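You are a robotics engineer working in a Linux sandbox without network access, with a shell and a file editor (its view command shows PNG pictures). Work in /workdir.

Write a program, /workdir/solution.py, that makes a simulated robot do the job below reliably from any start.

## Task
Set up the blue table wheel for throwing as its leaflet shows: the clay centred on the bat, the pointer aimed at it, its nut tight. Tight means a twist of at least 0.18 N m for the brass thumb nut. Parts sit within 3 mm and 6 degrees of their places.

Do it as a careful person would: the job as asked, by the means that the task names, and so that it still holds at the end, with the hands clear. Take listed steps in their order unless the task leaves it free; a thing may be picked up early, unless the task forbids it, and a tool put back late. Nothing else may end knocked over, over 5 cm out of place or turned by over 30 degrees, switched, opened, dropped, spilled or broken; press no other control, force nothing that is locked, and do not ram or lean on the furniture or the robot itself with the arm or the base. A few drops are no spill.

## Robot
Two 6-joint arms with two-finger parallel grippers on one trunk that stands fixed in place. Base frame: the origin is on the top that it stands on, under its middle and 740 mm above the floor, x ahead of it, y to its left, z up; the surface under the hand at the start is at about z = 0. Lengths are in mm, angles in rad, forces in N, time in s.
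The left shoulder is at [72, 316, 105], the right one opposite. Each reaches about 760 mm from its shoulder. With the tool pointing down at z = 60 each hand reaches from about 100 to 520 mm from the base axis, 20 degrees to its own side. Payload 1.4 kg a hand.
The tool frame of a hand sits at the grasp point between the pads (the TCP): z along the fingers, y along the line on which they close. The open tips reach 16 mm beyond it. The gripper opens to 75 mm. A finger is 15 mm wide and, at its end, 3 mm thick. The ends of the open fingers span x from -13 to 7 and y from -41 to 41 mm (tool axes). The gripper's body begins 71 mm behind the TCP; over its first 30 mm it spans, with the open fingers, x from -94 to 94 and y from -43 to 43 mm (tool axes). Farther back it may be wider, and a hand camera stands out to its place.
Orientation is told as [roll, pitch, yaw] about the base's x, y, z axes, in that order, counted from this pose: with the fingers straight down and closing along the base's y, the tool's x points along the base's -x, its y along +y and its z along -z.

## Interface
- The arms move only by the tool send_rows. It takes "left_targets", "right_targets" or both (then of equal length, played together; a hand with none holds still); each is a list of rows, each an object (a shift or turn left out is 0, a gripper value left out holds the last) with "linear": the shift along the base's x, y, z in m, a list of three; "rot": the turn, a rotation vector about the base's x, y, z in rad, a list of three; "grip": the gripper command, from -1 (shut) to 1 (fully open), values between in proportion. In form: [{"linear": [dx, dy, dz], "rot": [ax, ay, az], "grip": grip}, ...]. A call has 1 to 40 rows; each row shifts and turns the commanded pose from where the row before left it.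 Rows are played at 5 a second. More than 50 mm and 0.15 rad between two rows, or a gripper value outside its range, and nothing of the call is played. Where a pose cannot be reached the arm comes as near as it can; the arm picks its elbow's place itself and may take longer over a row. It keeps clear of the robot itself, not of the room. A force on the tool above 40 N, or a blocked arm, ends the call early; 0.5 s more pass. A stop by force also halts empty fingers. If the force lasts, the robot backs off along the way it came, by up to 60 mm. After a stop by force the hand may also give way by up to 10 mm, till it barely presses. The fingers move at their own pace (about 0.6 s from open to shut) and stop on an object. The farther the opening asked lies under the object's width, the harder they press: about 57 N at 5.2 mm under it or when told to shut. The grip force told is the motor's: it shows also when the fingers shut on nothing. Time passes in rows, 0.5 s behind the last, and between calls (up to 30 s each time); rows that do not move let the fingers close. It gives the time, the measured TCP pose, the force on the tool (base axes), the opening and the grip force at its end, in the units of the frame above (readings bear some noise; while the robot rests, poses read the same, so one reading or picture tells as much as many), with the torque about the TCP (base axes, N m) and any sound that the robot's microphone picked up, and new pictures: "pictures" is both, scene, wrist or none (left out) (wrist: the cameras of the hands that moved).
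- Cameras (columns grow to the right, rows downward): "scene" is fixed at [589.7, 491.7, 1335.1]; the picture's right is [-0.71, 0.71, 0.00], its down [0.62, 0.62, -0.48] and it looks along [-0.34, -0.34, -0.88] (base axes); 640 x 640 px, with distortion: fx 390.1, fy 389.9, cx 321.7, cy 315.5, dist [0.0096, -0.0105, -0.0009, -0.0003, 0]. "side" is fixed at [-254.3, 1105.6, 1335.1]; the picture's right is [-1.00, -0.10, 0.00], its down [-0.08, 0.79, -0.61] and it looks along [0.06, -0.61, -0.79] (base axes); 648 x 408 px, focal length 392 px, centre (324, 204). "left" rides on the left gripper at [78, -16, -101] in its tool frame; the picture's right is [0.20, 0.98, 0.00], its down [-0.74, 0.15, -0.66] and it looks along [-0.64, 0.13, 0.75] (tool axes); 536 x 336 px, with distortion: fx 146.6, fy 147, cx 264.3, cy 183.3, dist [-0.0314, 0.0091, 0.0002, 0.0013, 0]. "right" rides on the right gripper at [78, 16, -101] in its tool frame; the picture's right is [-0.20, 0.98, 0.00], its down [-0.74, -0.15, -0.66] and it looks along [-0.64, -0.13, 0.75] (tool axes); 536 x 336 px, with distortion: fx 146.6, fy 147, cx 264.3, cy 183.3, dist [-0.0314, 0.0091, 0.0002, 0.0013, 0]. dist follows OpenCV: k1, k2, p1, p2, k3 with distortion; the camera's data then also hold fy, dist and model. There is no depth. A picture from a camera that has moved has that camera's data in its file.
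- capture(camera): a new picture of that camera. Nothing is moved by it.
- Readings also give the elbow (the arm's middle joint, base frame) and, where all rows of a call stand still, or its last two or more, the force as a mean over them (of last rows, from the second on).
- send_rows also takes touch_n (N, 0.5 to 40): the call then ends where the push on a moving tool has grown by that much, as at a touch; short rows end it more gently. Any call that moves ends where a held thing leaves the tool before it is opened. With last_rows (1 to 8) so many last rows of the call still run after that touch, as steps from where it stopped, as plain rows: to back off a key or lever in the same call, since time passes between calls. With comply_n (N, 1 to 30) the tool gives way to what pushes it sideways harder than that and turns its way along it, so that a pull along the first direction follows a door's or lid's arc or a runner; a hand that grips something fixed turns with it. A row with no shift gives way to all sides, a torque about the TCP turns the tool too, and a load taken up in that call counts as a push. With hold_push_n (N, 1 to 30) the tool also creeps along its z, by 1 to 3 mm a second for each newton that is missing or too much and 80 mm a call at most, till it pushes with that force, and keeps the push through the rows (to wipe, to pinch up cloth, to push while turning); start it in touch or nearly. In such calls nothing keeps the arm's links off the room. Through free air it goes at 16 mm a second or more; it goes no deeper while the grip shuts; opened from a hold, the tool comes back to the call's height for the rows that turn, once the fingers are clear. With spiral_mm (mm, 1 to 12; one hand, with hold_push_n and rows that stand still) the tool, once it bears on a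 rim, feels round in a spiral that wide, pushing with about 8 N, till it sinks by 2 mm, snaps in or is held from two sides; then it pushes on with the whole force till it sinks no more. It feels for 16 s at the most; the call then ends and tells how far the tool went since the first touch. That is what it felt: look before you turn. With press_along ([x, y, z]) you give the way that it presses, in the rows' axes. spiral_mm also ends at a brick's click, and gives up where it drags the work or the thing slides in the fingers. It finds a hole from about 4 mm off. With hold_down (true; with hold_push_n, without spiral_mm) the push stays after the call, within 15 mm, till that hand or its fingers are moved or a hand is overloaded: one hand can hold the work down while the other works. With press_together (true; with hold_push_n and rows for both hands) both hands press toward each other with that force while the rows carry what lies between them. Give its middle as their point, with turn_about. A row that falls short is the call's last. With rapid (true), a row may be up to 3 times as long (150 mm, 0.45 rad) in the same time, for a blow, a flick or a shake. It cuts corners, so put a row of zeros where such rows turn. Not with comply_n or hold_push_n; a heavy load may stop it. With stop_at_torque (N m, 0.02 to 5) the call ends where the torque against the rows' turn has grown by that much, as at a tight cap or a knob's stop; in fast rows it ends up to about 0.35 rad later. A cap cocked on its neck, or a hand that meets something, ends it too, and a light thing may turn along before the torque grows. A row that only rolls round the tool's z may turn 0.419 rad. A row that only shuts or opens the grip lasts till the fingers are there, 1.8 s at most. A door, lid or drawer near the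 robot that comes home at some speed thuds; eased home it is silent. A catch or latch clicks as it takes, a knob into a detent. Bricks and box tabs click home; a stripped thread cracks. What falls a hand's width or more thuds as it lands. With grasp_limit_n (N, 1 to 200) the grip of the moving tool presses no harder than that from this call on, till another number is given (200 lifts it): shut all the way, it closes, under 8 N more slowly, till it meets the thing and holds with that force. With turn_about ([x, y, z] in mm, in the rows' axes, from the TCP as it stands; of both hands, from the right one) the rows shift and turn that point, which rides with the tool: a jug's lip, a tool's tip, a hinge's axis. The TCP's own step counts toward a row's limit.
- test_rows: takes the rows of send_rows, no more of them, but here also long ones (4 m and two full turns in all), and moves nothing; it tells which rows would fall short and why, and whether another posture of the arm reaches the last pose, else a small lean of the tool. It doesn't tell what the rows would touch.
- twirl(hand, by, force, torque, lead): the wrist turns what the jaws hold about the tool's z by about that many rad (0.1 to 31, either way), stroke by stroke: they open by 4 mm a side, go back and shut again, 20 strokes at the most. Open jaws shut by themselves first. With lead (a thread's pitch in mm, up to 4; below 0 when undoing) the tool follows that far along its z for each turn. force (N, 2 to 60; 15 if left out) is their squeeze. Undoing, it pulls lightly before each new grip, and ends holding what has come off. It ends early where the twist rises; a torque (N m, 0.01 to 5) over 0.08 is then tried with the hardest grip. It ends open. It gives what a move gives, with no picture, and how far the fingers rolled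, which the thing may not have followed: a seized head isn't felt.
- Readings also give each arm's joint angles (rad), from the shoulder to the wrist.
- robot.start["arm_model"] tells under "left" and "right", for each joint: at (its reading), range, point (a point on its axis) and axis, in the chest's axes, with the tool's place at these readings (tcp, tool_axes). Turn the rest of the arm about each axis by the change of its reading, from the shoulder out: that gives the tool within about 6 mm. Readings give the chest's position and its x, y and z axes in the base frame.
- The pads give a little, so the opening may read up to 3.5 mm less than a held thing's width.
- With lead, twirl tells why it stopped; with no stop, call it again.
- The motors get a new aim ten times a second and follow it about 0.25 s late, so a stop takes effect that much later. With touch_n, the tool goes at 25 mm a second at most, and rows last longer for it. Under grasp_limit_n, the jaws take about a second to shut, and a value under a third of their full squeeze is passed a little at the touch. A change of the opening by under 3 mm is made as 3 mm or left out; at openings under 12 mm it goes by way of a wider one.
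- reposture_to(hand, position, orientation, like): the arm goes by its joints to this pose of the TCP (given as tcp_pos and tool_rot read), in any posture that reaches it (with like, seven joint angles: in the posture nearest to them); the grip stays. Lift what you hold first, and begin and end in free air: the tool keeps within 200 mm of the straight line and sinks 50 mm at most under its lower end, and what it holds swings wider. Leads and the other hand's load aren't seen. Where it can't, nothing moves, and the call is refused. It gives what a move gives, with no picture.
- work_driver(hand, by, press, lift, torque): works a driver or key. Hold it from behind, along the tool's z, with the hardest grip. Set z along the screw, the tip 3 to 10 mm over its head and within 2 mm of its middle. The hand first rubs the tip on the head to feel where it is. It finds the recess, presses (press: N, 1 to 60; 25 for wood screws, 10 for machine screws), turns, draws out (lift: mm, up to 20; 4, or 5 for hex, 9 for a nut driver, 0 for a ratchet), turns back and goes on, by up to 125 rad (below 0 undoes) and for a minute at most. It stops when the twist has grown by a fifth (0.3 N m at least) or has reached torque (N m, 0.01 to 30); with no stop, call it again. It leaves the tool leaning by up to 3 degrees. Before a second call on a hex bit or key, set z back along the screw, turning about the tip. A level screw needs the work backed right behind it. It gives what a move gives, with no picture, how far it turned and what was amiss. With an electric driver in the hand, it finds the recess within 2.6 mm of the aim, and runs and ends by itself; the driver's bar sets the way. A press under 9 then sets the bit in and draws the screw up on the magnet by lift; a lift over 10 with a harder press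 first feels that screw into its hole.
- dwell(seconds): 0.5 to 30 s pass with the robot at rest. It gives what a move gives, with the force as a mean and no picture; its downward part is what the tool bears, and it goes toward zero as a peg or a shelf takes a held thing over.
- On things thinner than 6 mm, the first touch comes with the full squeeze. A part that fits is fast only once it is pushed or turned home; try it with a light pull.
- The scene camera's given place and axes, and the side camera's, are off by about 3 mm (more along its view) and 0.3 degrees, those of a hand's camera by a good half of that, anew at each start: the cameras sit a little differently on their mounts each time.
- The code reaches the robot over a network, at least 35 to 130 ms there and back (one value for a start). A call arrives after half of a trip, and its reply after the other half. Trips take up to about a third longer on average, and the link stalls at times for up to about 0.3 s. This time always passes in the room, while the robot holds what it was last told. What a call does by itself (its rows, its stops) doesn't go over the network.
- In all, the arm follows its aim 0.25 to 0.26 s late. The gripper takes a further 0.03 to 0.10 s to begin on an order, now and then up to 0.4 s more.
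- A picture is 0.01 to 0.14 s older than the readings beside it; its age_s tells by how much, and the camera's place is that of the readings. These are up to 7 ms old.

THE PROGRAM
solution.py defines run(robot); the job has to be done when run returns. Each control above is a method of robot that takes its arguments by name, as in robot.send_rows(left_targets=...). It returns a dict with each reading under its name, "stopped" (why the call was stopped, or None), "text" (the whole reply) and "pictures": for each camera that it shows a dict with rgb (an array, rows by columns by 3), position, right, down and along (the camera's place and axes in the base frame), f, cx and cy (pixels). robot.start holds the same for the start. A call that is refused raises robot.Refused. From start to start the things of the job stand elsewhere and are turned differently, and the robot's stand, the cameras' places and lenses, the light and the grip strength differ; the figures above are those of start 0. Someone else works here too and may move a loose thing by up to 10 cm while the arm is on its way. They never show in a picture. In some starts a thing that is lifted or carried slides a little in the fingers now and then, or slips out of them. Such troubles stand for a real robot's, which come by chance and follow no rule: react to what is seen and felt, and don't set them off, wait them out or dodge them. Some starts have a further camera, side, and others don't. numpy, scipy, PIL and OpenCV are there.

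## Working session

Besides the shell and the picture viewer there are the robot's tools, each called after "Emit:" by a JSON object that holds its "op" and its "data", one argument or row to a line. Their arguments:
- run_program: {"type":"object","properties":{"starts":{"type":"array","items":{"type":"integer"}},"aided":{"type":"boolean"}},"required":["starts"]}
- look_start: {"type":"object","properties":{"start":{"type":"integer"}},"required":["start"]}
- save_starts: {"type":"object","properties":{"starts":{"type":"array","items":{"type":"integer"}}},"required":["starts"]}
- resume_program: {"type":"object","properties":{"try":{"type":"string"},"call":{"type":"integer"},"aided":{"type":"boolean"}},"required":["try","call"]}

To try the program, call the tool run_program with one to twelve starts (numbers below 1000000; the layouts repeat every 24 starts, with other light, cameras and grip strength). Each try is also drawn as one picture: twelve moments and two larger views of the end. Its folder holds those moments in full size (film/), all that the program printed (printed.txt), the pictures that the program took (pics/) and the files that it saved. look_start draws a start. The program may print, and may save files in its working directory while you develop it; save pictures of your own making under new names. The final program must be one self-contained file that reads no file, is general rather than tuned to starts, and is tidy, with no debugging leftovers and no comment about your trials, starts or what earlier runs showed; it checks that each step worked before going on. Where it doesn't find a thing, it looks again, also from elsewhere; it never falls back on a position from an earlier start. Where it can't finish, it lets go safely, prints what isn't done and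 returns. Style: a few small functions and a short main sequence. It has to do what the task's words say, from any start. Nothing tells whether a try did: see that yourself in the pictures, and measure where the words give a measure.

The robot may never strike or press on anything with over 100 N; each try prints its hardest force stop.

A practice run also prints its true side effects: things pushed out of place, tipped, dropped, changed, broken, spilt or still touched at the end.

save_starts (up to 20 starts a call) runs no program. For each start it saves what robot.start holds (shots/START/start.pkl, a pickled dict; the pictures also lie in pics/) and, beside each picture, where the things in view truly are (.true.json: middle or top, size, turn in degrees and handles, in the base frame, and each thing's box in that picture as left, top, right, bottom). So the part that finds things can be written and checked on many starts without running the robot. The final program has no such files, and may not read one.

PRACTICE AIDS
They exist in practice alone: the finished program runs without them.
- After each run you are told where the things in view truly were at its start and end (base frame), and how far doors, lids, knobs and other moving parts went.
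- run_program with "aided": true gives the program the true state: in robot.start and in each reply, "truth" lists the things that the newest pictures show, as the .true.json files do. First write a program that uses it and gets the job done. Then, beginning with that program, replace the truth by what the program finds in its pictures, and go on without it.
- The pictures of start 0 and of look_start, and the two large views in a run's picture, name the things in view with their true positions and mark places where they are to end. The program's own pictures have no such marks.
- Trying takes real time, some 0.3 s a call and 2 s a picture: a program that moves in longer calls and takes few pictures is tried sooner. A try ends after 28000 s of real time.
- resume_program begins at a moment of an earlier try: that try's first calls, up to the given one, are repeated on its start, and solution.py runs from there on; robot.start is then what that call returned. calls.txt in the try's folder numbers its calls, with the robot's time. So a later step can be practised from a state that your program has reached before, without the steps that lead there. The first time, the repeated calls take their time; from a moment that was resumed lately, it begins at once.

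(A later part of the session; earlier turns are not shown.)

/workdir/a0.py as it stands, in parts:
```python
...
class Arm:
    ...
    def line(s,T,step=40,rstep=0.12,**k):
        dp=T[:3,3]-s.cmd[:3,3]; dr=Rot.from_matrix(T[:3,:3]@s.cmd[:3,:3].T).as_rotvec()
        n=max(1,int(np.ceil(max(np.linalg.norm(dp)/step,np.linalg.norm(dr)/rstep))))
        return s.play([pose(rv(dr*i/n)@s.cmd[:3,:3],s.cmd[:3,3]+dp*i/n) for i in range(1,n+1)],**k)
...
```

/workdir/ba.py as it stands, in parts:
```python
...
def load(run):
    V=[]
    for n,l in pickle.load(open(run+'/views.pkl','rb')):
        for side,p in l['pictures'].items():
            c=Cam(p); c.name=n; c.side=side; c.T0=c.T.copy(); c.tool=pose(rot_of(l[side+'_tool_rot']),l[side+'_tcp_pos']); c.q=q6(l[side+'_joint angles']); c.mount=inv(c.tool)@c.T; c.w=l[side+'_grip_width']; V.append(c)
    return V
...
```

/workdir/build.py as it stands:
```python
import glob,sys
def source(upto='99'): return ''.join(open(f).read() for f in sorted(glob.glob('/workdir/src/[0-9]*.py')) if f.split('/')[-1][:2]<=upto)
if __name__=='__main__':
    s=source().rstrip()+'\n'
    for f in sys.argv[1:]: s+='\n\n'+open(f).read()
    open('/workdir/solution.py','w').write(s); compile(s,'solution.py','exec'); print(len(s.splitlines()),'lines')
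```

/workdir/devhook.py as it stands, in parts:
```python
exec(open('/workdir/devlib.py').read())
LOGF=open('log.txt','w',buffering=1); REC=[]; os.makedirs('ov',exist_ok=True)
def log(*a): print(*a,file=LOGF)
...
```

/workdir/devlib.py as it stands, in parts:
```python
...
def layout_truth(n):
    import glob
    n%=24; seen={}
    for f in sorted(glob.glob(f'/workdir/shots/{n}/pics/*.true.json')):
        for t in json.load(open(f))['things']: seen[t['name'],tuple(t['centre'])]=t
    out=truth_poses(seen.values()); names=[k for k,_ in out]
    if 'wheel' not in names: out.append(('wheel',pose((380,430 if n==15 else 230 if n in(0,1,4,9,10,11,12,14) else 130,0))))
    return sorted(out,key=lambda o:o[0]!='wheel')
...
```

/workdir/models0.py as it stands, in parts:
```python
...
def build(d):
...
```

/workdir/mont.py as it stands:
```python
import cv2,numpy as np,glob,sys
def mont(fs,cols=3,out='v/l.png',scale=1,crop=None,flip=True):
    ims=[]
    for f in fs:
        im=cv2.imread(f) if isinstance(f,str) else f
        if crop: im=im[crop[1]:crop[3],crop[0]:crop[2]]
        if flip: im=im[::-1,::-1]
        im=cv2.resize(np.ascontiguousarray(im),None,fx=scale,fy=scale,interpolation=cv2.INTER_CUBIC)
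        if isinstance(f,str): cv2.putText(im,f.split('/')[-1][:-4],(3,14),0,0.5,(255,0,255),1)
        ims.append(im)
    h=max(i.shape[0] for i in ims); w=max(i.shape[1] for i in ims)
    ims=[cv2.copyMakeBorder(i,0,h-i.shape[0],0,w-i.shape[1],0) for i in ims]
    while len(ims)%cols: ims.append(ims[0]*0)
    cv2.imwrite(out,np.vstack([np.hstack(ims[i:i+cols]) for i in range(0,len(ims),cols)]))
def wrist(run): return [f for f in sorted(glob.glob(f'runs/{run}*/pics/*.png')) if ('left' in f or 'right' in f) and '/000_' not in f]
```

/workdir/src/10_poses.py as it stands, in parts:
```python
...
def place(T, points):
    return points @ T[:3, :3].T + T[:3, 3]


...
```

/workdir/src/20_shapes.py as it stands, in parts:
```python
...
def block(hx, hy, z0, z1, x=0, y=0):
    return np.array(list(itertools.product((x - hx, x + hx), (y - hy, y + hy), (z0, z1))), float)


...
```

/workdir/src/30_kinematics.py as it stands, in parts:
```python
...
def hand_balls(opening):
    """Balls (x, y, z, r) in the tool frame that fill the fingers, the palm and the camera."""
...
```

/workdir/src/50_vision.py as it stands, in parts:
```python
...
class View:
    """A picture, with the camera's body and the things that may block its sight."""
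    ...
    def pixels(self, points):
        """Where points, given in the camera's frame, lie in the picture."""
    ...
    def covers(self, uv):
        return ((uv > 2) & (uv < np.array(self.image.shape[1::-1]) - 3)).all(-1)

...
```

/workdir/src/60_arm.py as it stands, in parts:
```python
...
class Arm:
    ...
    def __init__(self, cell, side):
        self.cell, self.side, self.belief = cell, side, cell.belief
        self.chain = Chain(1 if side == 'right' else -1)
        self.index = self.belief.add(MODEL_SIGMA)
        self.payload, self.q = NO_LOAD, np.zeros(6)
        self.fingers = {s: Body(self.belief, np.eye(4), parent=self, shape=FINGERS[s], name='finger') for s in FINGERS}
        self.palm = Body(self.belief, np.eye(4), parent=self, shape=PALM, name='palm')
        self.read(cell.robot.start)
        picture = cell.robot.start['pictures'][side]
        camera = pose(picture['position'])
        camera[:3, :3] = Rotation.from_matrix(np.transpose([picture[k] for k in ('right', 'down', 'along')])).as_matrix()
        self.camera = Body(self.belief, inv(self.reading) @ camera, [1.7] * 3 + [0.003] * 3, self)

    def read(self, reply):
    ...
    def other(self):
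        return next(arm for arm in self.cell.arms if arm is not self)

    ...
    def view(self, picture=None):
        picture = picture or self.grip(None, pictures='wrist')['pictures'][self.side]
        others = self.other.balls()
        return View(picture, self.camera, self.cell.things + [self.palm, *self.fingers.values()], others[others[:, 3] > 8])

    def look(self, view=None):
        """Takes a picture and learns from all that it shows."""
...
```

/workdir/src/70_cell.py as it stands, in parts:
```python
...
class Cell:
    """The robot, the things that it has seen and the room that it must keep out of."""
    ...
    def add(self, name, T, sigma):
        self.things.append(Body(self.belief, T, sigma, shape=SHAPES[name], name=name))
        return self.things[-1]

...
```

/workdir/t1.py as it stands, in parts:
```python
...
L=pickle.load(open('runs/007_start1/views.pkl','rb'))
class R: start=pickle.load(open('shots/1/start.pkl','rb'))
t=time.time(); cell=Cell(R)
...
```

```bash
cd /workdir && cut -c1-260 runs/010_start1/log.txt | python -c "
import sys
o=''
for l in sys.stdin:
    l=l.rstrip()
    if 'tip height' in l: o+=' TIP'+l.split()[-1]
    else: o+='\n'+l
print(o)"
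```

```text
1 t1.2 l n3  at [348.9 297.  156.4] want [-50.    0.5  28. ] lag [ 0.5 -0.3 -0.3] F [ 2.2 -0.2  1.5] M [-0.01, -0.03, -0.01] w 75.0 0.0
2 t2.4 r n3  at [ 351.  -298.1  157.6] want [-50.   -0.4  28. ] lag [ 2.  -0.1 -1.5] F [ 2.2  0.5 -0.6] M [0.02, -0.04, 0.01] w 75.0 0.1
3 t4.6 l n8  at [334.  373.8 264.5] want [-14.   76.6 107.9] lag [-0.9  0.1  0.2] F [1.1 0.1 1.2] M [0.02, 0.01, 0.04] w 75.0 0.1
   look4 l [ 0.2 -1.3 -2.7 -0.5  0.4  1.9] whee:0.39([ 1.6 -0.9  0.1]0.7) pan:0.67([-2.2  0.2 -0. ]1.4) pan:0.77([ 0.6  0.9 -0. ]0.9)
5 t8.4 l n11  at [318.3 179.9 263.6] want [ -15.7 -193.4    2.6] lag [ 0.3  0.2 -0.7] F [ 0.8 -0.2  1.8] M [0.0, 0.03, 0.0] w 75.0 0.0
   look6 l [ 0.6  1.8  1.8 -0.2 -0.2  0.4] whee:0.80 pan:0.54 pan:0.52 head:0.90([-0.9  0.9 -0. ]1.0)
7 t12.6 r n13  at [259.  -99.2 264.7] want [-89.5 199.3 106.7] lag [-2.3 -0.5  0.4] F [-0.3 -0.4 -1.9] M [0.02, -0.06, 0.0] w 75.0 0.1
   look8 r [ 1.4 -3.6  1.6 -1.9 -0.8 -0.4] head:0.93([ 0.9 -0.2  0. ]0.2) ball:0.92([-0.6  0.3 -0. ]0.0) pin:0.70([-0.7  0.4 -0. ]0.0)
9 t16.1 r n10  at [ 339.6 -250.2  264.3] want [  83.1 -147.5   -2.7] lag [-0.8  0.3 -0.1] F [-2.   0.7 -1.3] M [-0.03, 0.0, -0.04] w 75.0 0.1
   look10 r [-1.4  2.   0.4 -0.2  0.   0. ] head:0.94 pin:0.74 pin:0.72 post:0.77([ 0.9 -0.3  0. ]1.7)
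11 t19.9 l n11  at [330.5 131.3 234.6] want [ 11.1 -51.7 -30.5] lag [ 0.5  1.4 -0.4] F [ 0.1  0.2 -0.3] M [0.0, 0.01, 0.0] w 75.0 0.1
   look12 l [-2.  -0.1 -0.7  0.3  0.5 -0.5] whee:0.82 head:0.93 bat:0.75([-0.5 -1.2 -0. ]0.0)
13 t25.2 r n19  at [330.9 -81.7 199.3] want [-11.6 168.2 -61.1] lag [ 0.8 -1.6 -0.7] F [ 1.8 -0.3  1. ] M [-0.02, 0.02, 0.01] w 75.0 0.1
   look14 r [ 1.2 -0.8 -2.5 -0.1  0.5 -0.4] whee:0.86 head:0.96([ 0.5 -0.4  0. ]0.0) bat:0.78([ 1.1 -0.3  0.1]0.0) post:0.64([-1.2 -0.3 -0. ]0.1)
CAMVIEW 14 [[-0.3544751303506992, 0.8687020739814899, 0.34598278659943915, 328.50791436930746], [0.6260939587834662, 0.4953249375474487, -0.602212222574786, 131.5224756764991], [-0.6945169088925786, 0.003148476436996612, -0.7194694923055622, 234.32176134359423
15 t29.1 l n11  at [298.6 128.3 235.5] want [-30.7  -2.2  -0.1] lag [-1.5 -1.6  0.4] F [1.  1.6 0.5] M [0.0, -0.04, -0.06] w 75.0 0.1
   look16 l [-0.9  0.6 -0.7  0.2 -0.1 -0.2] whee:0.80 pan:0.53 head:0.92 bat:0.78
17 t32.5 r n9  at [360.8 -68.8 201.1] want [28.6 12.9  2.7] lag [0.8 1.  1.1] F [-1.3  0.5 -2.6] M [0.0, 0.0, 0.0] w 75.0 0.0
   look18 r [-1.8  1.5 -0.8 -0.3  0.1  0.5] whee:0.86 head:0.95 bat:0.78
CAMVIEW 18 [[-0.655203723292269, 0.353803227180327, 0.6674813536127685, 297.647568248805], [0.25426579882677386, 0.9352818875701104, -0.24616395822758813, 128.75954115412603], [-0.7113768231612062, 0.00843013760724865, -0.7027602352502542, 234.89224860820784],
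19 t36.3 l n11  at [331.7 130.1 235.7] want [33.9  2.1  1.1] lag [1.7 0.1 0.6] F [-1.7  0.  -1.7] M [0.0, -0.03, 0.02] w 75.0 0.1
   look20 l [ 0.2  0.1  0.7 -0.1 -0.2 -0.1] whee:0.85 head:0.93 bat:0.78
21 t40.3 r n12  at [229.8 -59.8 199.5] want [-132.5    8.6   -1.3] lag [-0.3  0.3 -0.5] F [1.6 0.7 1.4] M [-0.01, 0.02, 0.04] w 75.0 0.1
   look22 r [ 0.3 -0.4 -0.5 -0.4 -0.1 -0.2] whee:0.81 head:0.96 bat:0.85 post:0.72
CAMVIEW 22 [[-0.36048070218866124, 0.8575130928885533, 0.3670489870225461, 331.9030179254921], [0.6040531388938288, 0.5144569522529815, -0.6086492008300731, 130.12417649662723], [-0.7107555618791054, 0.0023108014369770244, -0.7034352787958792, 236.446647625077
23 t45.6 r n18  at [ 341.6 -249.2  266. ] want [ 115.9 -189.7   61.7] lag [1.3 0.8 1.7] F [-0.8 -0.9 -2.6] M [-0.01, 0.0, 0.06] w 75.0 0.1
24 t49.4 l n16  at [308.2 248.2 142.7] want [-25.9 121.3 -95. ] lag [-0.7 -1.1  0.5] F [ 0.5 -0.7  0.5] M [-0.02, -0.03, -0.06] w 30.5 0.1
25 t50.4 l n2  at [308.1 250.2 107.7] want [  0.7   1.5 -35.4] lag [-0.9  0.9  0.4] F [0.5 0.5 1.2] M [-0.03, 0.0, 0.01] w 30.5 0.0
26 t51.1 l n1  at [309.1 250.3 107. ] want [ 1.  -0.9 -0.4] lag [ 0.   1.  -0.3] F [-2.4  0.2 -0.9] M [0.01, 0.03, 0.01] w 30.5 0.1
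27 t52.0 l n1  at [309.4 249.7 107.1] want [-0.  -1.   0.3] lag [ 0.3  0.4 -0.2] F [-0.3  1.  -0.3] M [-0.02, 0.0, 0.01] w 30.5 0.1
28 t52.7 l n1  at [309.  248.3 106.9] want [-0.3 -0.4  0.2] lag [-0.1 -1.  -0.4] F [1.7 0.5 0.4] M [-0.05, 0.0, -0.01] w 30.5 0.1
   look29 l [ 0.3  2.3  0.9  0.1 -0.   1.1] whee:0.81 pan:0.44([ 0.6  0.1 -0.1]0.2) pan:0.64([0.7 0.5 0.1]0.5) head:0.95 bat:0.83 poin:0.63([-1.5  0.7 -0. ]1.7)
30 t54.6 l n1  at [309.9 249.9  89. ] want [ -0.3  -1.1 -20.5] lag [0.9 0.6 1.7] F [-0.6  1.   1.1] M [0.02, 0.07, 0.02] w 30.5 0.0
31 t55.5 l n1  at [309.3 248.9  86. ] want [-0.9 -0.6 -1.6] lag [ 0.2 -0.3 -1.4] F [ 1.4 -0.6  0. ] M [0.02, 0.03, 0.05] w 30.5 0.0
32 t56.3 l n1  at [309.  248.8  86.6] want [-0.2  0.4  1.4] lag [-0.1 -0.5 -0.8] F [-0.8 -0.1 -0.6] M [0.02, -0.01, 0.04] w 30.5 0.1
33 t57.1 l n1  at [309.  248.9  86.6] want [0.1 0.5 0.8] lag [-0.1 -0.4 -0.8] F [ 0.5 -0.1  0. ] M [0.02, 0.01, -0.02] w 30.5 0.0
   look34 l [-0.1 -0.1  0.3  0.1  0.1  0.1] whee:0.76 pan:0.44 pan:0.57 head:0.94 bat:0.81 poin:0.82
TILT 0
35 t58.9 l n1  at [307.9 249.4  86.6] want [ 0.  0. -1.] lag [-1.   0.5  0.8] F [-0.1 -0.3  0. ] M [0.0, 0.0, 0.02] w 30.5 0.0 TIP4.27
36 t59.7 l n1  at [308.1 249.9  86.5] want [ 0.  0. -1.] lag [0.2 0.5 0.9] F [ 0.2 -0.1  0.5] M [-0.01, 0.02, 0.0] w 30.5 0.1 TIP4.17
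37 t60.5 l n1  at [308.3 249.9  85.2] want [ 0.  0. -1.] lag [ 0.2  0.1 -0.3] F [ 0.3 -0.5  0. ] M [0.0, 0.01, 0.04] w 30.5 0.0 TIP2.87
38 t61.3 l n1  at [308.4 249.3  84.8] want [ 0.  0. -1.] lag [ 0.1 -0.6  0.6] F [-0.1  0.4  0.6] M [-0.01, 0.05, 0.04] w 30.5 0.0 TIP2.47
39 t62.1 l n1  at [307.6 249.2  83.5] want [ 0.  0. -1.] lag [-0.8 -0.1 -0.3] F [ 1.3 -1.  -0.1] M [0.02, 0.0, 0.0] w 30.5 0.1 TIP1.16
40 t62.9 l n1  at [308.2 249.5  83.3] want [ 0.  0. -1.] lag [0.6 0.3 0.8] F [0.2 0.  0.7] M [0.0, 0.02, -0.01] w 30.5 0.1 TIP0.96
41 t63.7 l n1  at [308.  249.3  82.6] want [ 0.  0. -1.] lag [-0.2 -0.2  0.3] F [1.6 0.2 6. ] M [-0.07, 0.05, 0.01] w 30.4 0.0 TIP0.26
42 t64.5 l n1  at [308.1 249.7  82.5] want [ 0.  0. -1.] lag [0.1 0.5 0.9] F [ 2.  -1.1  7.5] M [-0.08, 0.05, 0.01] w 30.4 0.1 TIP0.15
43 t65.2 l n1  at [307.9 249.1  82.3] want [ 0.  0. -1.] lag [-0.2 -0.6  0.8] F [ 2.2 -0.9 10.1] M [-0.11, 0.08, 0.05] w 30.4 0.1 TIP-0.05
44 t66.0 l n1  at [308.  249.7  82.1] want [ 0.  0. -1.] lag [0.1 0.6 0.8] F [ 3.5 -1.  13.5] M [-0.18, 0.14, 0.0] w 30.4 0.1 TIP-0.25
45 t66.9 l n1  at [307.9 249.7  82.1] want [ 0.  0. -1.] lag [-0.1  0.   1. ] F [ 2.7 -0.6 13.5] M [-0.14, 0.14, 0.05] w 30.4 0.1 TIP-0.26
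   look46 l [ 0.  -0.5  0.7 -0.1 -0.  -0.1] whee:0.79 pan:0.43 pan:0.59 head:0.94 bat:0.85 poin:0.75 TIP0.46
47 t68.7 l n1  at [307.9 248.9  82.9] want [0.  0.  1.5] lag [ 0.  -0.3 -1.4] F [ 2.2 -1.  10.1] M [-0.13, 0.14, 0.04] w 30.4 0.0 TIP0.56
48 t69.5 l n1  at [307.9 248.7  83.1] want [0.  0.  1.5] lag [ 0.  -0.2 -1.3] F [ 0.7 -0.8  7.6] M [-0.11, 0.07, 0.02] w 30.4 0.1 TIP0.76
49 t70.3 l n1  at [307.9 248.6  83.2] want [0.  0.  1.5] lag [ 0.  -0.1 -1.4] F [-0.4  0.2  1.5] M [-0.07, 0.02, 0.02] w 30.4 0.1 TIP0.86
50 t71.1 l n1  at [308.6 248.3  84.4] want [0.  0.  1.5] lag [ 0.7 -0.3 -0.3] F [-2.5  0.7 -0.2] M [-0.02, -0.02, 0.0] w 30.5 0.1 TIP2.05
51 t71.9 l n1  at [308.7 248.2  85.5] want [0.  0.  1.5] lag [ 0.1 -0.1 -0.4] F [-1.7  0.2 -0.1] M [-0.02, 0.0, 0.0] w 30.5 0.1 TIP3.13
52 t72.7 l n1  at [309.  248.2  86.4] want [0.  0.  1.5] lag [ 0.3  0.  -0.6] F [-1.8 -0.1 -0.7] M [0.0, -0.01, 0.0] w 30.5 0.1 TIP4.02
53 t73.4 l n1  at [309.4 248.   88. ] want [0.  0.  1.5] lag [ 0.4 -0.2  0.2] F [-2.   0.4  0.3] M [-0.01, -0.03, -0.01] w 30.5 0.1 TIP5.7
54 t74.2 l n1  at [309.1 249.4  88.5] want [-0.3  1.3  0.3] lag [0.1 0.1 0.2] F [ 1.5 -0.7  0.6] M [0.03, 0.01, 0.02] w 30.5 0.0
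55 t75.9 l n9 {'touch_n': 4} at [307.5 249.4  83.2] want [ -0.2   0.1 -16.2] lag [-1.5 -0.  10.9] F [1.3 0.2 1.6] M [-0.03, 0.01, -0.04] w 30.5 0.3 stopped in row 5 (left hand): the force on the tool changed by as much as was asked; the commanded pose now lies TIP0.82
56 t76.7 l n1  at [307.7 249.7  83.3] want [0. 0. 0.] lag [0.2 0.3 0.1] F [-0.4  0.6  0. ] M [0.01, 0.0, 0.0] w 30.5 0.0
57 t77.5 l n1  at [307.8 250.4  92.4] want [ 0.  0. 10.] lag [ 0.2  0.6 -0.8] F [ 0.2 -0.6 -0.8] M [0.01, 0.02, 0.0] w 30.5 0.0
58 t80.0 l n9 {'hold_push_n': 6, 'press_along': [0, 0, -1]} at [307.4 250.4  82.7] want [0. 0. 0.] lag [-0.5  0.1 -9.6] F [ 0.6 -0.8  6.5] M [-0.05, 0.01, 0.03] w 30.4 0.0 TIP0.36
59 t80.7 l n1  at [307.4 250.4  82.7] want [0. 0. 0.] lag [0. 0. 0.] F [ 0.2 -0.2  6.9] M [-0.07, 0.07, 0.01] w 30.4 0.1
60 t81.5 l n1  at [307.9 250.3  99.8] want [ 0.  0. 20.] lag [ 0.7 -0.3 -2.8] F [ 1.1 -0.7 -0.6] M [0.01, -0.01, -0.01] w 30.5 0.1
61 t83.3 l n6  at [308.3 250.8 144.5] want [ 2.1 -1.4 45.3] lag [-0.2  1.5  1. ] F [ 1.9 -0.5  0.6] M [-0.03, 0.01, 0.01] w 30.5 0.1
62 t84.3 l n2  at [308.  249.5 109.5] want [  0.1  -1.  -35.7] lag [-0.5 -0.1  0.7] F [-0.2 -1.   0.8] M [-0.01, 0.05, -0.02] w 30.5 0.0
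63 t85.1 l n1  at [307.9 249.  108.6] want [ 0.5  0.1 -0.6] lag [-0.6 -0.5 -0.3] F [ 0.5 -0.8  0.8] M [-0.02, 0.03, 0.01] w 30.5 0.0
64 t85.9 l n1  at [308.1 249.5 108.3] want [0.6 0.5 0.3] lag [-0.4  0.  -0.6] F [ 0.  0. -1.] M [0.0, -0.01, -0.02] w 30.5 0.2
65 t86.7 l n1  at [309.  248.7 108.9] want [ 0.4 -0.   0.6] lag [ 0.5 -0.8  0.1] F [1.8 0.4 0.8] M [0.0, 0.0, 0.02] w 30.5 0.0
   look66 l [-0.2  0.6  1.2 -0.  -0.2  0.3] whee:0.65 pan:0.48 pan:0.70 head:0.96 bat:0.83
67 t88.5 l n1  at [309.2 250.   90.3] want [ -0.4   0.3 -21.4] lag [0.8 0.5 1.6] F [-0.6  0.4  0.7] M [0.0, 0.04, -0.01] w 30.5 0.1
68 t89.3 l n1  at [308.7 249.3  87.7] want [-0.8 -0.5 -1.5] lag [ 0.2 -0.1 -1.1] F [-0.8  0.1 -1.3] M [0.02, 0.02, 0.0] w 30.5 0.2
69 t90.1 l n1  at [308.5 249.8  88.2] want [-0.2  0.2  1.1] lag [-0.   0.3 -0.6] F [ 0.8 -0.4  0.3] M [0.0, 0.03, 0.02] w 30.5 0.0
70 t90.9 l n1  at [308.5 249.2  89.1] want [ 0.  -0.3  0.6] lag [ 0.1 -0.3  0.4] F [ 1.9  0.3 -0.1] M [-0.02, -0.01, 0.02] w 30.5 0.1
   look71 l [ 0.1  0.3  0.2  0.1 -0.1  0. ] whee:0.69 pan:0.53 pan:0.79 head:0.96 bat:0.82
TILT 20
72 t92.7 l n1  at [308.2 249.4  88.6] want [ 0.  0. -1.] lag [-0.5 -0.1  0.2] F [ 0.7 -0.3  0.6] M [0.01, 0.04, 0.01] w 30.5 0.0 TIP4.75
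73 t93.5 l n1  at [307.8 249.7  88. ] want [ 0.  0. -1.] lag [-0.4  0.3  0.4] F [1.2 0.5 1.6] M [0.01, 0.01, 0.03] w 30.5 0.1 TIP4.15
74 t94.2 l n1  at [307.9 249.7  86.9] want [ 0.  0. -1.] lag [ 0.1  0.  -0.1] F [-0.4 -1.4  1.2] M [-0.01, 0.04, -0.02] w 30.5 0.1 TIP3.04
75 t95.0 l n1  at [308.4 249.7  86.4] want [ 0.  0. -1.] lag [0.5 0.  0.6] F [ 0.7 -0.4  0.7] M [-0.01, 0.04, 0.0] w 30.5 0.0 TIP2.64
76 t95.8 l n1  at [308.2 249.2  85. ] want [ 0.  0. -1.] lag [-0.2 -0.5 -0.4] F [0.2 0.6 1.2] M [-0.02, 0.01, 0.03] w 30.5 0.0 TIP1.23
77 t96.7 l n1  at [308.  248.6  84.8] want [ 0.  0. -1.] lag [-0.2 -0.6  0.8] F [-0.4  0.3  1.1] M [0.01, 0.0, -0.01] w 30.5 0.0 TIP1.04
78 t97.5 l n1  at [307.8 248.7  84.5] want [ 0.  0. -1.] lag [-0.2  0.1  0.7] F [-0.1 -0.2  6.6] M [-0.03, 0.1, 0.01] w 30.5 0.1 TIP0.72
79 t98.2 l n1  at [307.8 248.7  84. ] want [ 0.  0. -1.] lag [0.  0.  0.5] F [-1.2  1.  10.9] M [-0.11, 0.08, -0.01] w 30.4 0.1 TIP0.21
80 t99.0 l n1  at [307.8 248.5  83.8] want [ 0.  0. -1.] lag [ 0.  -0.2  0.8] F [-1.7  2.7 13.9] M [-0.18, 0.1, -0.1] w 30.2 0.1 TIP0.01
81 t99.8 l n1  at [307.8 249.1  83.5] want [ 0.  0. -1.] lag [0.  0.6 0.7] F [-2.7  1.1 17.4] M [-0.19, 0.18, -0.08] w 30.4 0.0 TIP-0.31
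82 t100.6 l n1  at [307.8 249.1  83.5] want [ 0.  0. -1.] lag [0. 0. 1.] F [-2.4  0.9 17.4] M [-0.19, 0.18, -0.07] w 30.4 0.0 TIP-0.31
   look83 l [ 0.5 -0.   0.8 -0.1 -0.2  0. ] whee:0.69 pan:0.50 pan:0.83 head:0.94 bat:0.78 TIP0.53
84 t102.4 l n1  at [308.1 248.9  84.5] want [0.  0.  1.5] lag [-0.1 -0.1 -1.3] F [-1.3  1.2 14.8] M [-0.22, 0.16, -0.05] w 30.4 0.1 TIP0.71
85 t103.2 l n1  at [308.4 248.8  84.6] want [0.  0.  1.5] lag [ 0.3 -0.1 -1.4] F [-3.   2.2 13.4] M [-0.13, 0.08, -0.04] w 30.4 0.1 TIP0.79
86 t104.0 l n1  at [308.4 248.7  84.9] want [0.  0.  1.5] lag [ 0.  -0.1 -1.2] F [-1.8  0.8  8. ] M [-0.1, 0.06, -0.04] w 30.4 0.0 TIP1.08
87 t104.8 l n1  at [308.4 249.5  85.1] want [0.  0.  1.5] lag [ 0.   0.8 -1.3] F [-2.1  1.7  4.4] M [-0.05, 0.03, -0.01] w 30.4 0.1 TIP1.27
88 t105.6 l n1  at [309.1 248.6  86. ] want [0.  0.  1.5] lag [ 0.7 -0.9 -0.6] F [-1.   0.2  0.1] M [0.04, 0.0, -0.02] w 30.5 0.2 TIP2.14
89 t106.4 l n1  at [309.5 248.6  87.6] want [0.  0.  1.5] lag [0.5 0.  0.2] F [-1.2  0.7 -1.5] M [0.0, -0.04, -0.03] w 30.5 0.0 TIP3.81
90 t107.2 l n1  at [310.  248.7  89.2] want [0.  0.  1.5] lag [0.5 0.1 0.1] F [-0.9  0.1 -1. ] M [-0.01, -0.03, 0.01] w 30.5 0.0 TIP5.38
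91 t108.0 l n1  at [308.7 249.7  90.1] want [-1.5  0.8  0.6] lag [0.2 0.2 0.3] F [-1.1  0.  -0.7] M [0.0, -0.03, 0.03] w 30.5 0.0
92 t109.6 l n9 {'touch_n': 4} at [307.4 249.9  85.2] want [ -0.3  -0.  -16.3] lag [-1.   0.2 11.5] F [-0.6 -0.8  2.6] M [0.08, 0.0, 0.0] w 30.4 0.0 stopped in row 5 (left hand): the force on the tool changed by as much as was asked; the commanded pose now lies TIP1.43
93 t110.4 l n1  at [307.4 249.4  85.1] want [0. 0. 0.] lag [ 0.  -0.5 -0.1] F [-0.8  0.5  0.5] M [0.03, -0.03, 0.0] w 30.5 0.1
94 t111.2 l n1  at [308.4 249.6  94.9] want [ 0.  0. 10.] lag [ 1.2  0.2 -0.1] F [-0.6 -0.4 -0.8] M [0.0, -0.02, 0.03] w 30.5 0.0
95 t113.6 l n9 {'hold_push_n': 6, 'press_along': [0, 0, -1]} at [306.8 249.7  84.5] want [0. 0. 0.] lag [ -1.6   0.1 -10.3] F [-1.7  0.1  7.3] M [0.13, -0.02, -0.05] w 30.4 0.0 TIP0.73
96 t114.4 l n1  at [306.8 249.7  84.5] want [0. 0. 0.] lag [0. 0. 0.] F [-1.7  0.1  6.8] M [0.13, 0.0, 0.01] w 30.4 0.1
97 t115.2 l n1  at [307.8 249.7 103.2] want [ 0.  0. 20.] lag [ 1.2 -0.1 -1.2] F [-0.3 -0.1 -0.7] M [-0.01, 0.01, 0.02] w 30.5 0.0
98 t117.1 l n7  at [300.4 252.4 142.5] want [-5.   2.  41.1] lag [-1.   0.7  0.4] F [ 1.8 -1.   0.9] M [0.01, 0.01, 0.0] w 30.5 0.0
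99 t118.2 l n2  at [301.3 251.7 107. ] want [  1.2   0.  -34.7] lag [-0.2 -0.4 -0.7] F [ 0.   0.3 -0.2] M [0.03, 0.01, 0.02] w 30.5 0.0
100 t119.0 l n1  at [301.7 251.9 107.5] want [0.2 0.5 0.7] lag [ 0.2 -0.3 -0.2] F [ 0.8 -0.2 -2.2] M [-0.02, -0.02, 0.02] w 30.5 0.2
   look101 l [ 0.7 -0.   0.8 -0.  -0.3 -0. ] whee:0.72 pan:0.82 pan:0.72 head:0.96
102 t120.8 l n1  at [300.9 252.   89.1] want [ -0.9   0.5 -20.6] lag [-0.5 -0.2  1.5] F [0.9 0.8 1.7] M [0.02, 0.0, 0.02] w 30.5 0.2
103 t121.8 l n1  at [301.8 252.   86.8] want [ 0.6  0.2 -1.4] lag [ 0.3 -0.2 -0.9] F [0.9 0.2 1.6] M [0.03, 0.05, 0.0] w 30.5 0.2
104 t122.5 l n1  at [301.9 252.5  87.5] want [-0.3  0.2  0.9] lag [ 0.4  0.3 -0.2] F [ 0.1 -1.2 -1.5] M [0.02, -0.01, 0.0] w 30.5 0.1
105 t123.3 l n1  at [302.2 252.5  87.9] want [-0.4 -0.3  0.2] lag [0.7 0.3 0.3] F [ 0.6 -0.6 -1. ] M [0.01, -0.02, 0.0] w 30.5 0.0
   look106 l [ 0.1 -0.   0.1  0.  -0.1 -0. ] whee:0.66 pan:0.77 pan:0.65 head:0.97
TILT 45
107 t125.2 l n1  at [301.8 251.8  87.6] want [ 0.  0. -1.] lag [-0.5 -0.7  0.6] F [ 1.1 -0.4  0.8] M [-0.02, 0.0, 0.01] w 30.5 0.1 TIP4.94
108 t126.0 l n1  at [301.7 251.7  87.1] want [ 0.  0. -1.] lag [-0.1 -0.1  0.5] F [-0.5  1.   0.6] M [-0.02, 0.03, 0.0] w 30.5 0.1 TIP4.45
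109 t126.8 l n1  at [301.5 252.3  85.2] want [ 0.  0. -1.] lag [-0.2  0.7 -0.9] F [0.4 0.2 1.1] M [-0.01, -0.01, -0.01] w 30.5 0.1 TIP2.54
110 t127.6 l n1  at [301.5 252.3  85.2] want [ 0.  0. -1.] lag [0. 0. 1.] F [-0.6  0.   1.2] M [0.0, 0.02, 0.01] w 30.5 0.1 TIP2.54
111 t128.4 l n1  at [301.3 252.   83.2] want [ 0.  0. -1.] lag [-0.2 -0.3 -1. ] F [1.3 0.7 1.8] M [-0.03, 0.01, 0.01] w 30.5 0.1 TIP0.53
112 t129.2 l n1  at [301.3 252.   83.2] want [ 0.  0. -1.] lag [0. 0. 1.] F [0.8 0.4 3. ] M [0.0, 0.01, 0.01] w 30.5 0.1 TIP0.53
113 t130.0 l n1  at [302.7 251.5  82.9] want [ 0.  0. -1.] lag [ 1.4 -0.5  0.7] F [0.6 0.8 1.4] M [0.01, 0.02, 0.0] w 30.5 0.1 TIP0.17
114 t130.8 l n1  at [303.8 251.   82.8] want [ 0.  0. -1.] lag [ 1.2 -0.5  1. ] F [0.4 0.5 1.8] M [0.0, 0.01, -0.01] w 30.5 0.0 TIP0.13
115 t131.6 l n1  at [305.7 251.1  82.5] want [ 0.  0. -1.] lag [1.9 0.1 0.7] F [-0.1 -0.3  1.7] M [-0.05, 0.01, -0.01] w 30.5 0.0 TIP-0.21
116 t132.4 l n1  at [306.8 251.   82.5] want [ 0.  0. -1.] lag [ 1.1 -0.1  1.1] F [-0.5 -0.4  3.3] M [-0.03, 0.04, 0.02] w 30.5 0.1 TIP-0.14
117 t133.2 l n1  at [307.7 250.3  82.4] want [ 0.  0. -1.] lag [ 0.9 -0.7  0.9] F [0.4 0.1 3.9] M [-0.06, 0.06, 0.0] w 30.5 0.0 TIP-0.25
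   look118 l [ 0.8  0.5  0.7 -0.  -0.2  0.1] whee:0.67 pan:0.79 pan:0.60 head:0.98 bat:0.65 TIP0.4
119 t134.9 l n1  at [308.1 251.2  83.5] want [0.  0.  1.5] lag [-0.4  0.4 -1.1] F [ 0.1 -0.6  1.3] M [-0.05, -0.02, 0.03] w 30.5 0.0 TIP0.78
120 t135.8 l n1  at [305.3 251.3  83.6] want [0.  0.  1.5] lag [-2.7  0.1 -1.3] F [-0.2  0.1  0. ] M [0.02, -0.04, 0.01] w 30.5 0.0 TIP0.96
121 t136.6 l n1  at [304.4 251.5  83.7] want [0.  0.  1.5] lag [-0.9  0.2 -1.4] F [ 0.3  0.5 -0.5] M [-0.01, -0.04, 0.02] w 30.5 0.1 TIP1.04
122 t137.3 l n1  at [303.3 251.7  83.7] want [0.  0.  1.5] lag [-1.   0.2 -1.5] F [-0.1 -0.1 -0.3] M [-0.01, 0.0, -0.02] w 30.5 0.0 TIP1.04
123 t138.1 l n1  at [303.5 252.2  85.1] want [0.  0.  1.5] lag [ 0.2  0.5 -0.1] F [ 0.  -0.3 -2.5] M [-0.02, -0.02, 0.02] w 30.5 0.0 TIP2.41
124 t138.9 l n1  at [303.7 252.4  86.4] want [0.  0.  1.5] lag [ 0.2  0.2 -0.2] F [-1.3  0.8 -1.2] M [0.03, -0.04, 0.0] w 30.5 0.0 TIP3.7
125 t139.7 l n1  at [303.4 252.7  88.2] want [0.  0.  1.5] lag [-0.2  0.3  0.3] F [-0.3 -0.1 -1.1] M [0.0, 0.0, -0.03] w 30.5 0.0 TIP5.48
126 t140.5 l n1  at [301.7 251.6  87.9] want [-1.9 -0.6  0.5] lag [ 0.2 -0.5 -0.8] F [ 0.9  0.  -0.7] M [0.01, -0.03, 0.02] w 30.5 0.0
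127 t141.3 l n1  at [301.9 252.5  88.8] want [-0.2  0.5  0.8] lag [0.4 0.4 0.2] F [ 0.6  0.3 -0.1] M [0.01, -0.03, 0.01] w 30.5 0.0
128 t142.1 l n1  at [301.3 251.8  89.9] want [-0.4 -0.3 -0.2] lag [-0.2 -0.4  1.3] F [ 1.2  1.  -0.5] M [0.0, -0.06, 0.01] w 30.5 0.1
129 t142.9 l n1  at [300.2 252.2  87.8] want [ 0.2  0.4 -1.2] lag [-1.3  0.  -0.9] F [1.5 0.4 1.1] M [0.01, -0.02, 0.0] w 30.5 0.0
130 t144.6 l n8 {'touch_n': 4} at [302.2 252.5  83.6] want [  1.3   0.1 -15.1] lag [ 0.8  0.2 11. ] F [ 0.7 -0.1 -0.4] M [-0.01, -0.02, -0.01] w 30.5 0.2 stopped in row 5 (left hand): the force on the tool changed by as much as was asked; the commanded pose no TIP0.94
131 t145.4 l n1  at [302.3 252.5  83.7] want [0. 0. 0.] lag [0.1 0.  0.1] F [-0.5 -0.3 -0.5] M [0.02, 0.02, 0.02] w 30.5 0.0
132 t146.2 l n1  at [301.  252.9  92.9] want [ 0.  0. 10.] lag [-1.2  0.4 -0.7] F [ 0.  -0.9 -0.7] M [-0.02, -0.03, -0.02] w 30.5 0.1
133 t148.6 l n9 {'hold_push_n': 6, 'press_along': [0, 0, -1]} at [308.1 251.5  82.3] want [0. 0. 0.] lag [  7.2  -1.4 -10.4] F [0.2 0.1 4.5] M [-0.04, -0.01, 0.03] w 30.5 0.2 TIP-0.36
134 t149.3 l n1  at [308.1 251.5  82.3] want [0. 0. 0.] lag [0. 0. 0.] F [ 0.1 -1.2  3.8] M [-0.08, -0.02, 0.01] w 30.5 0.0
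135 t150.1 l n1  at [301.4 251.5  94.3] want [ 0.  0. 20.] lag [-6.6  0.  -8.1] F [-0.5 -0.3 -1.1] M [0.02, -0.02, 0.0] w 30.5 0.0
```

```bash
cd /workdir && grep -h "stopped in" runs/010_start1/log.txt | cut -c150-700; cat > t4.py <<'E'
import build,sys; exec(build.source('75')); exec(open('devlib.py').read())
from mont import mont
REC=pickle.load(open('runs/010_start1/rec.pkl','rb')); ims=[]
st=pickle.load(open('shots/1/start.pkl','rb'))
class R: start=st
cell=Cell(R); mount=cell.arms[0].camera.T
for l in open('runs/010_start1/log.txt'):
    if l.startswith('CAMVIEW'):
        k=int(l.split()[1]); a,b=l[l.index('['):].split(']] [['); L=np.array(eval(a+']]')); C=np.array(eval('[['+b))
        p=dict(REC[k][2]['pictures']['right']); p['rgb']=cv2.imdecode(p['rgb'],1); v=View(p,None,[],[])
        im=cv2.resize((255*(v.image[:,:,::-1]/255)**.55).astype(np.uint8),None,fx=5,fy=5,interpolation=cv2.INTER_CUBIC)
        px=lambda P:((v.pixels(place(inv(C)@L,P))+.5)*5-.5)
        B=block(16,16,-25,0); U=px(place(mount,B))
        for i in range(8):
            for j in range(i):
                if (B[i]!=B[j]).sum()==1: cv2.line(im,tuple(U[i].astype(int)),tuple(U[j].astype(int)),(0,255,0),1)
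        H=hand_balls(75)
        for b_,u in zip(H,px(H[:,:3])):
            d=place(inv(C)@L,b_[:3]); 
            if b_[3]>10: cv2.circle(im,tuple(u.astype(int)),int(5*147*b_[3]/d[2]),(0,0,255),1)
        c=px(np.array([0,0,-100.])).astype(int); im=cv2.copyMakeBorder(im,500,500,500,500,0)[c[1]:c[1]+1000,c[0]:c[0]+1000]; ims.append(im)
mont(ims,2,'v/l.png')
E
python t4.py
```

```text
topped in row 5 (left hand): the force on the tool changed by as much as was asked; the commanded pose now lies on the row's line, as far along as the tool got ["stopped in row 5 (left hand): the force on the tool changed by as much as was asked; the commanded pose now lies on the row's line, as far along as the tool got"]
topped in row 5 (left hand): the force on the tool changed by as much as was asked; the commanded pose now lies on the row's line, as far along as the tool got ["stopped in row 5 (left hand): the force on the tool changed by as much as was asked; the commanded pose now lies on the row's line, as far along as the tool got"]
 0.2 stopped in row 5 (left hand): the force on the tool changed by as much as was asked; the commanded pose now lies on the row's line, as far along as the tool got ["stopped in row 5 (left hand): the force on the tool changed by as much as was asked; the commanded pose now lies on the row's line, as far along as the tool got"]
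```

View /workdir/v/l.png

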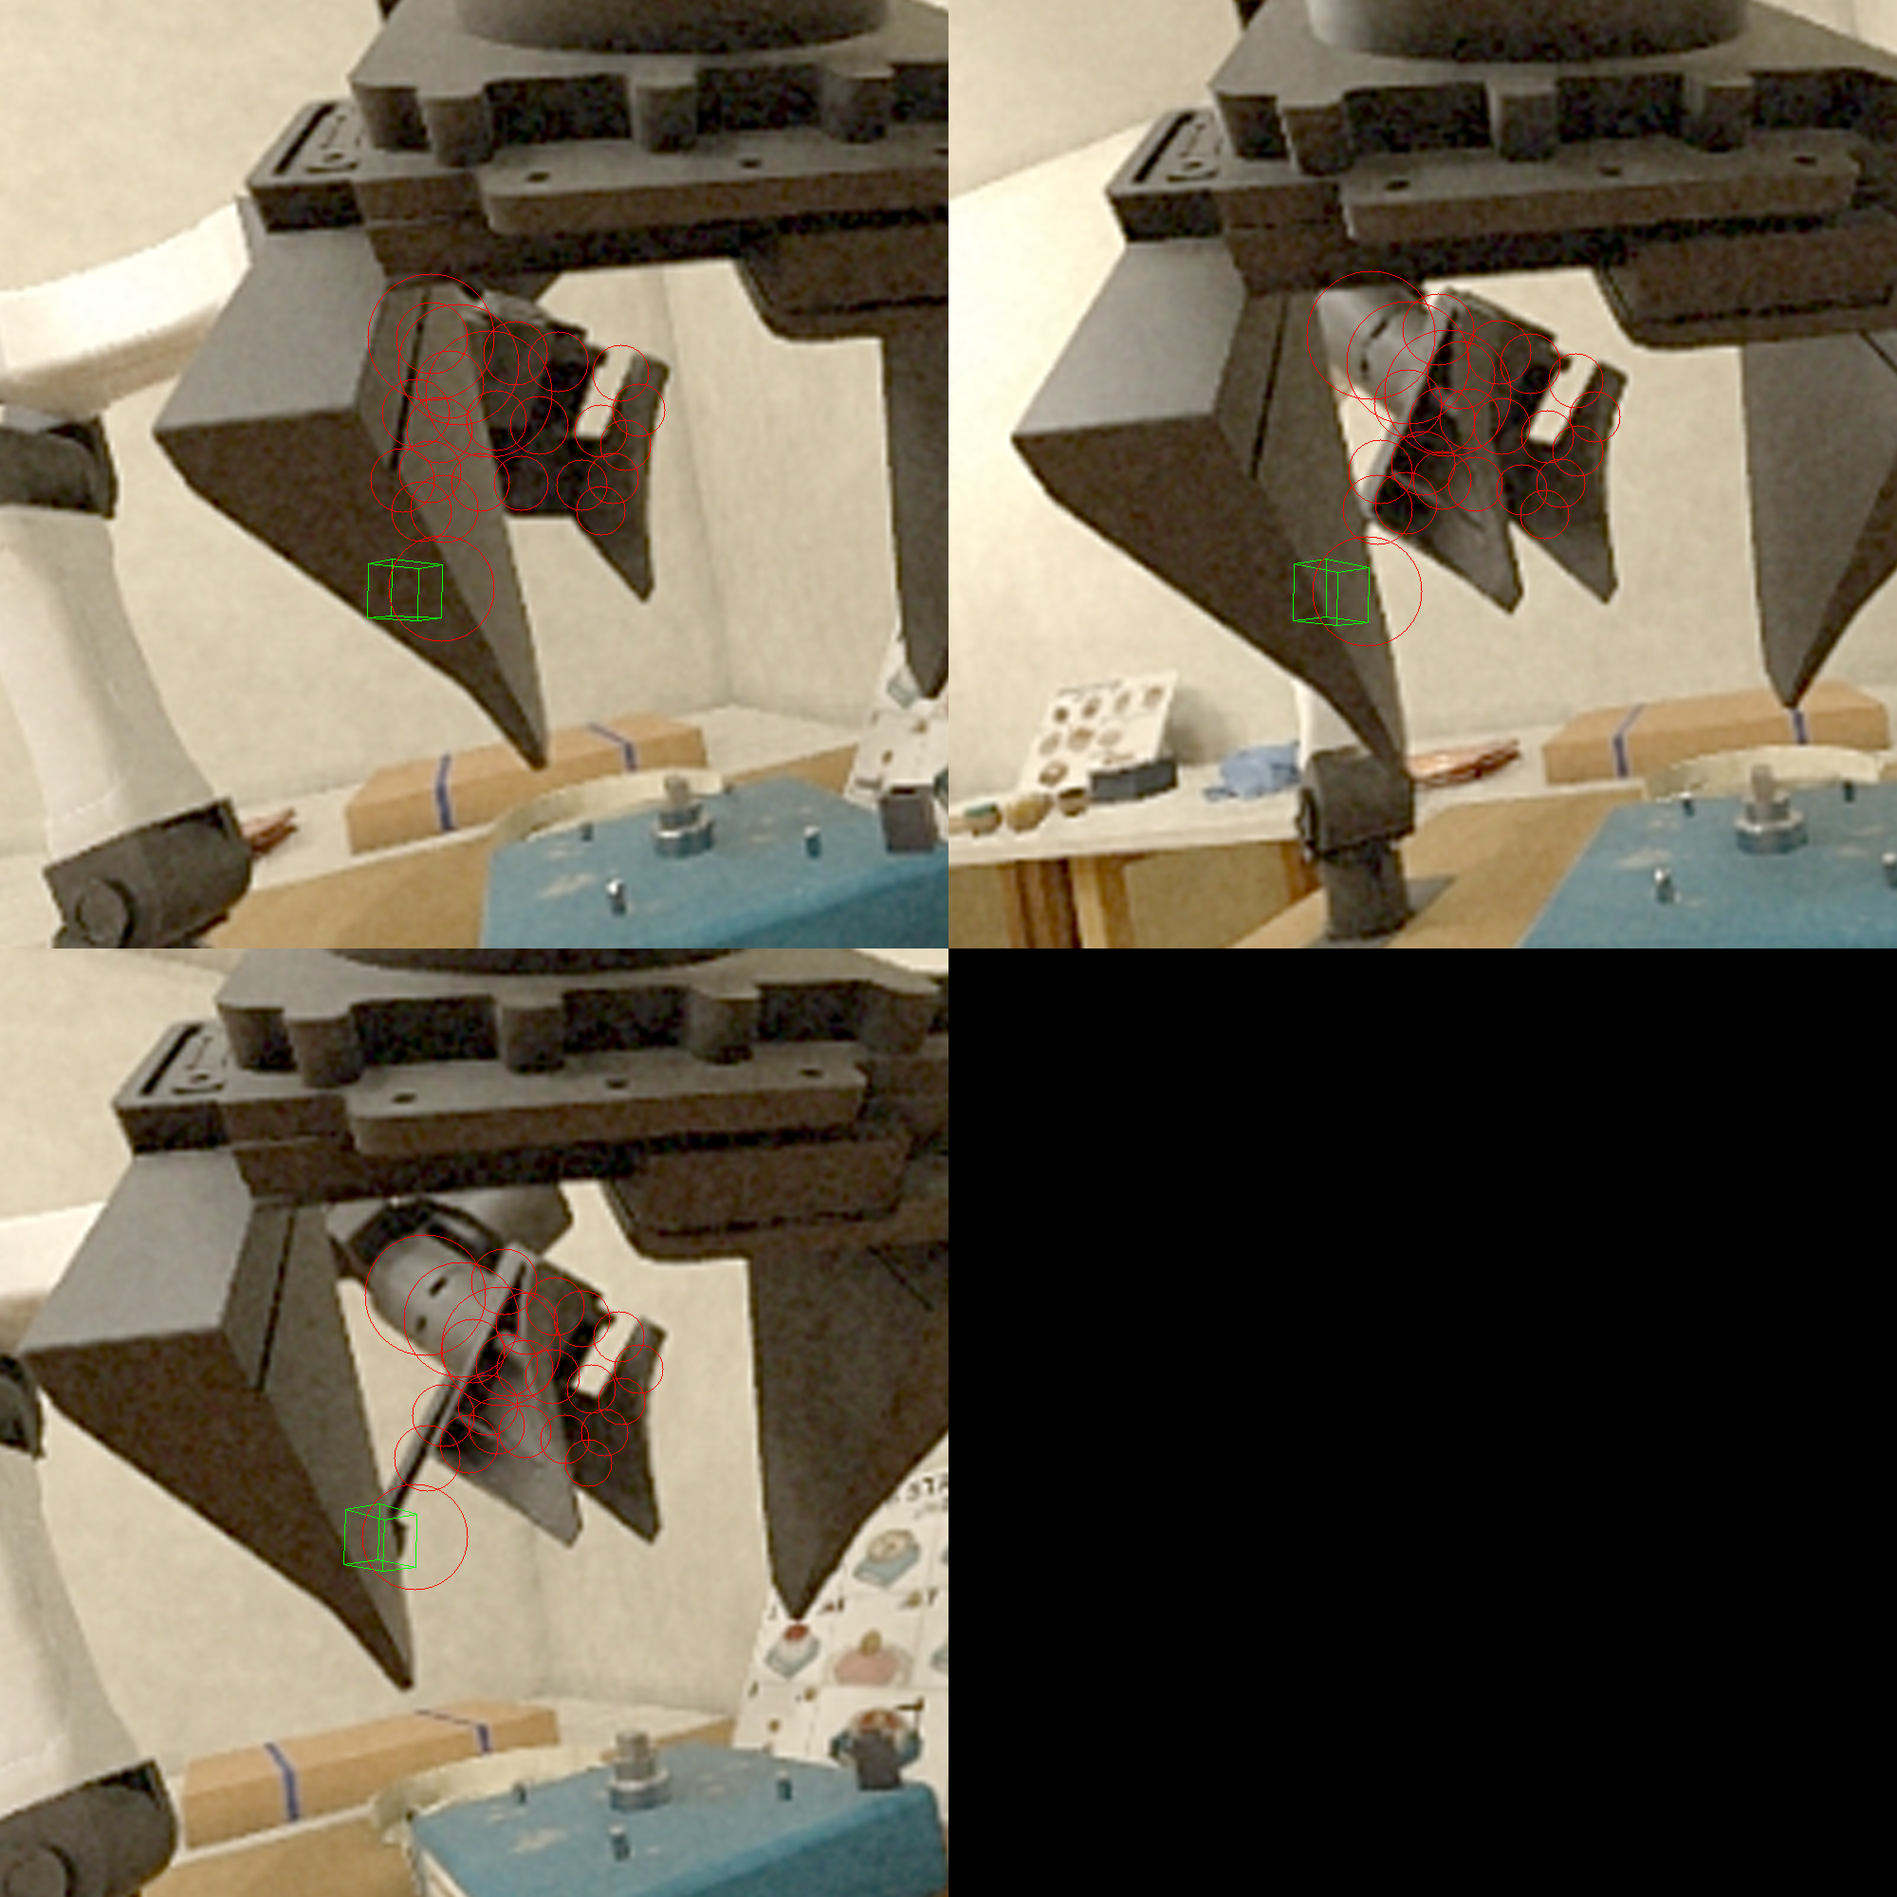

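```bash
cd /workdir && cat > t4.py <<'E'
import build,sys,glob; exec(build.source('75')); exec(open('devlib.py').read())
from mont import mont
ims=[]
for run in ('24','26','29','39'):
    V=pickle.load(open(f'runs/008_start{run}/views.pkl','rb'))
    class R: start=V[0][1]
    cell=Cell(R)
    for k,T in layout_truth(int(run)): cell.add(k,T,[2,2,.2,.002,.002,.03])
    for n,l in V[1:]:
        for a in cell.arms: a.read(l)
        for a in cell.arms:
            if a.side in l['pictures']:
                v=a.view(l['pictures'][a.side]); a.look(v); C=a.camera.pose; O=a.other.camera.pose
                if n not in('left-55','right45'): continue
                im=cv2.resize((255*(v.image[:,:,::-1]/255)**.55).astype(np.uint8),None,fx=8,fy=8,interpolation=cv2.INTER_CUBIC)
                px=lambda P:((v.pixels(place(inv(C)@O,P))+.5)*8-.5)
                B=block(16,16,-25,0); U=px(B)
                if not v.covers(U.mean(0)/8): continue
                for i in range(8):
                    for j in range(i):
                        if (B[i]!=B[j]).sum()==1: cv2.line(im,tuple(U[i].astype(int)),tuple(U[j].astype(int)),(0,255,0),1)
                c=U.mean(0).astype(int); ims.append(cv2.copyMakeBorder(im,200,200,200,200,0)[c[1]:c[1]+400,c[0]:c[0]+400]); print(run,n,norm(C[:3,3]-O[:3,3]))
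mont(ims,3,'v/l.png')
E
python t4.py
```

```text
24 left-55 466.4806214590006
26 right45 471.39667704513073
26 left-55 475.23644756447663
29 right45 464.30609418340947
29 left-55 467.11019578565043
39 right45 466.39369254943347
39 left-55 468.0453857971681
```

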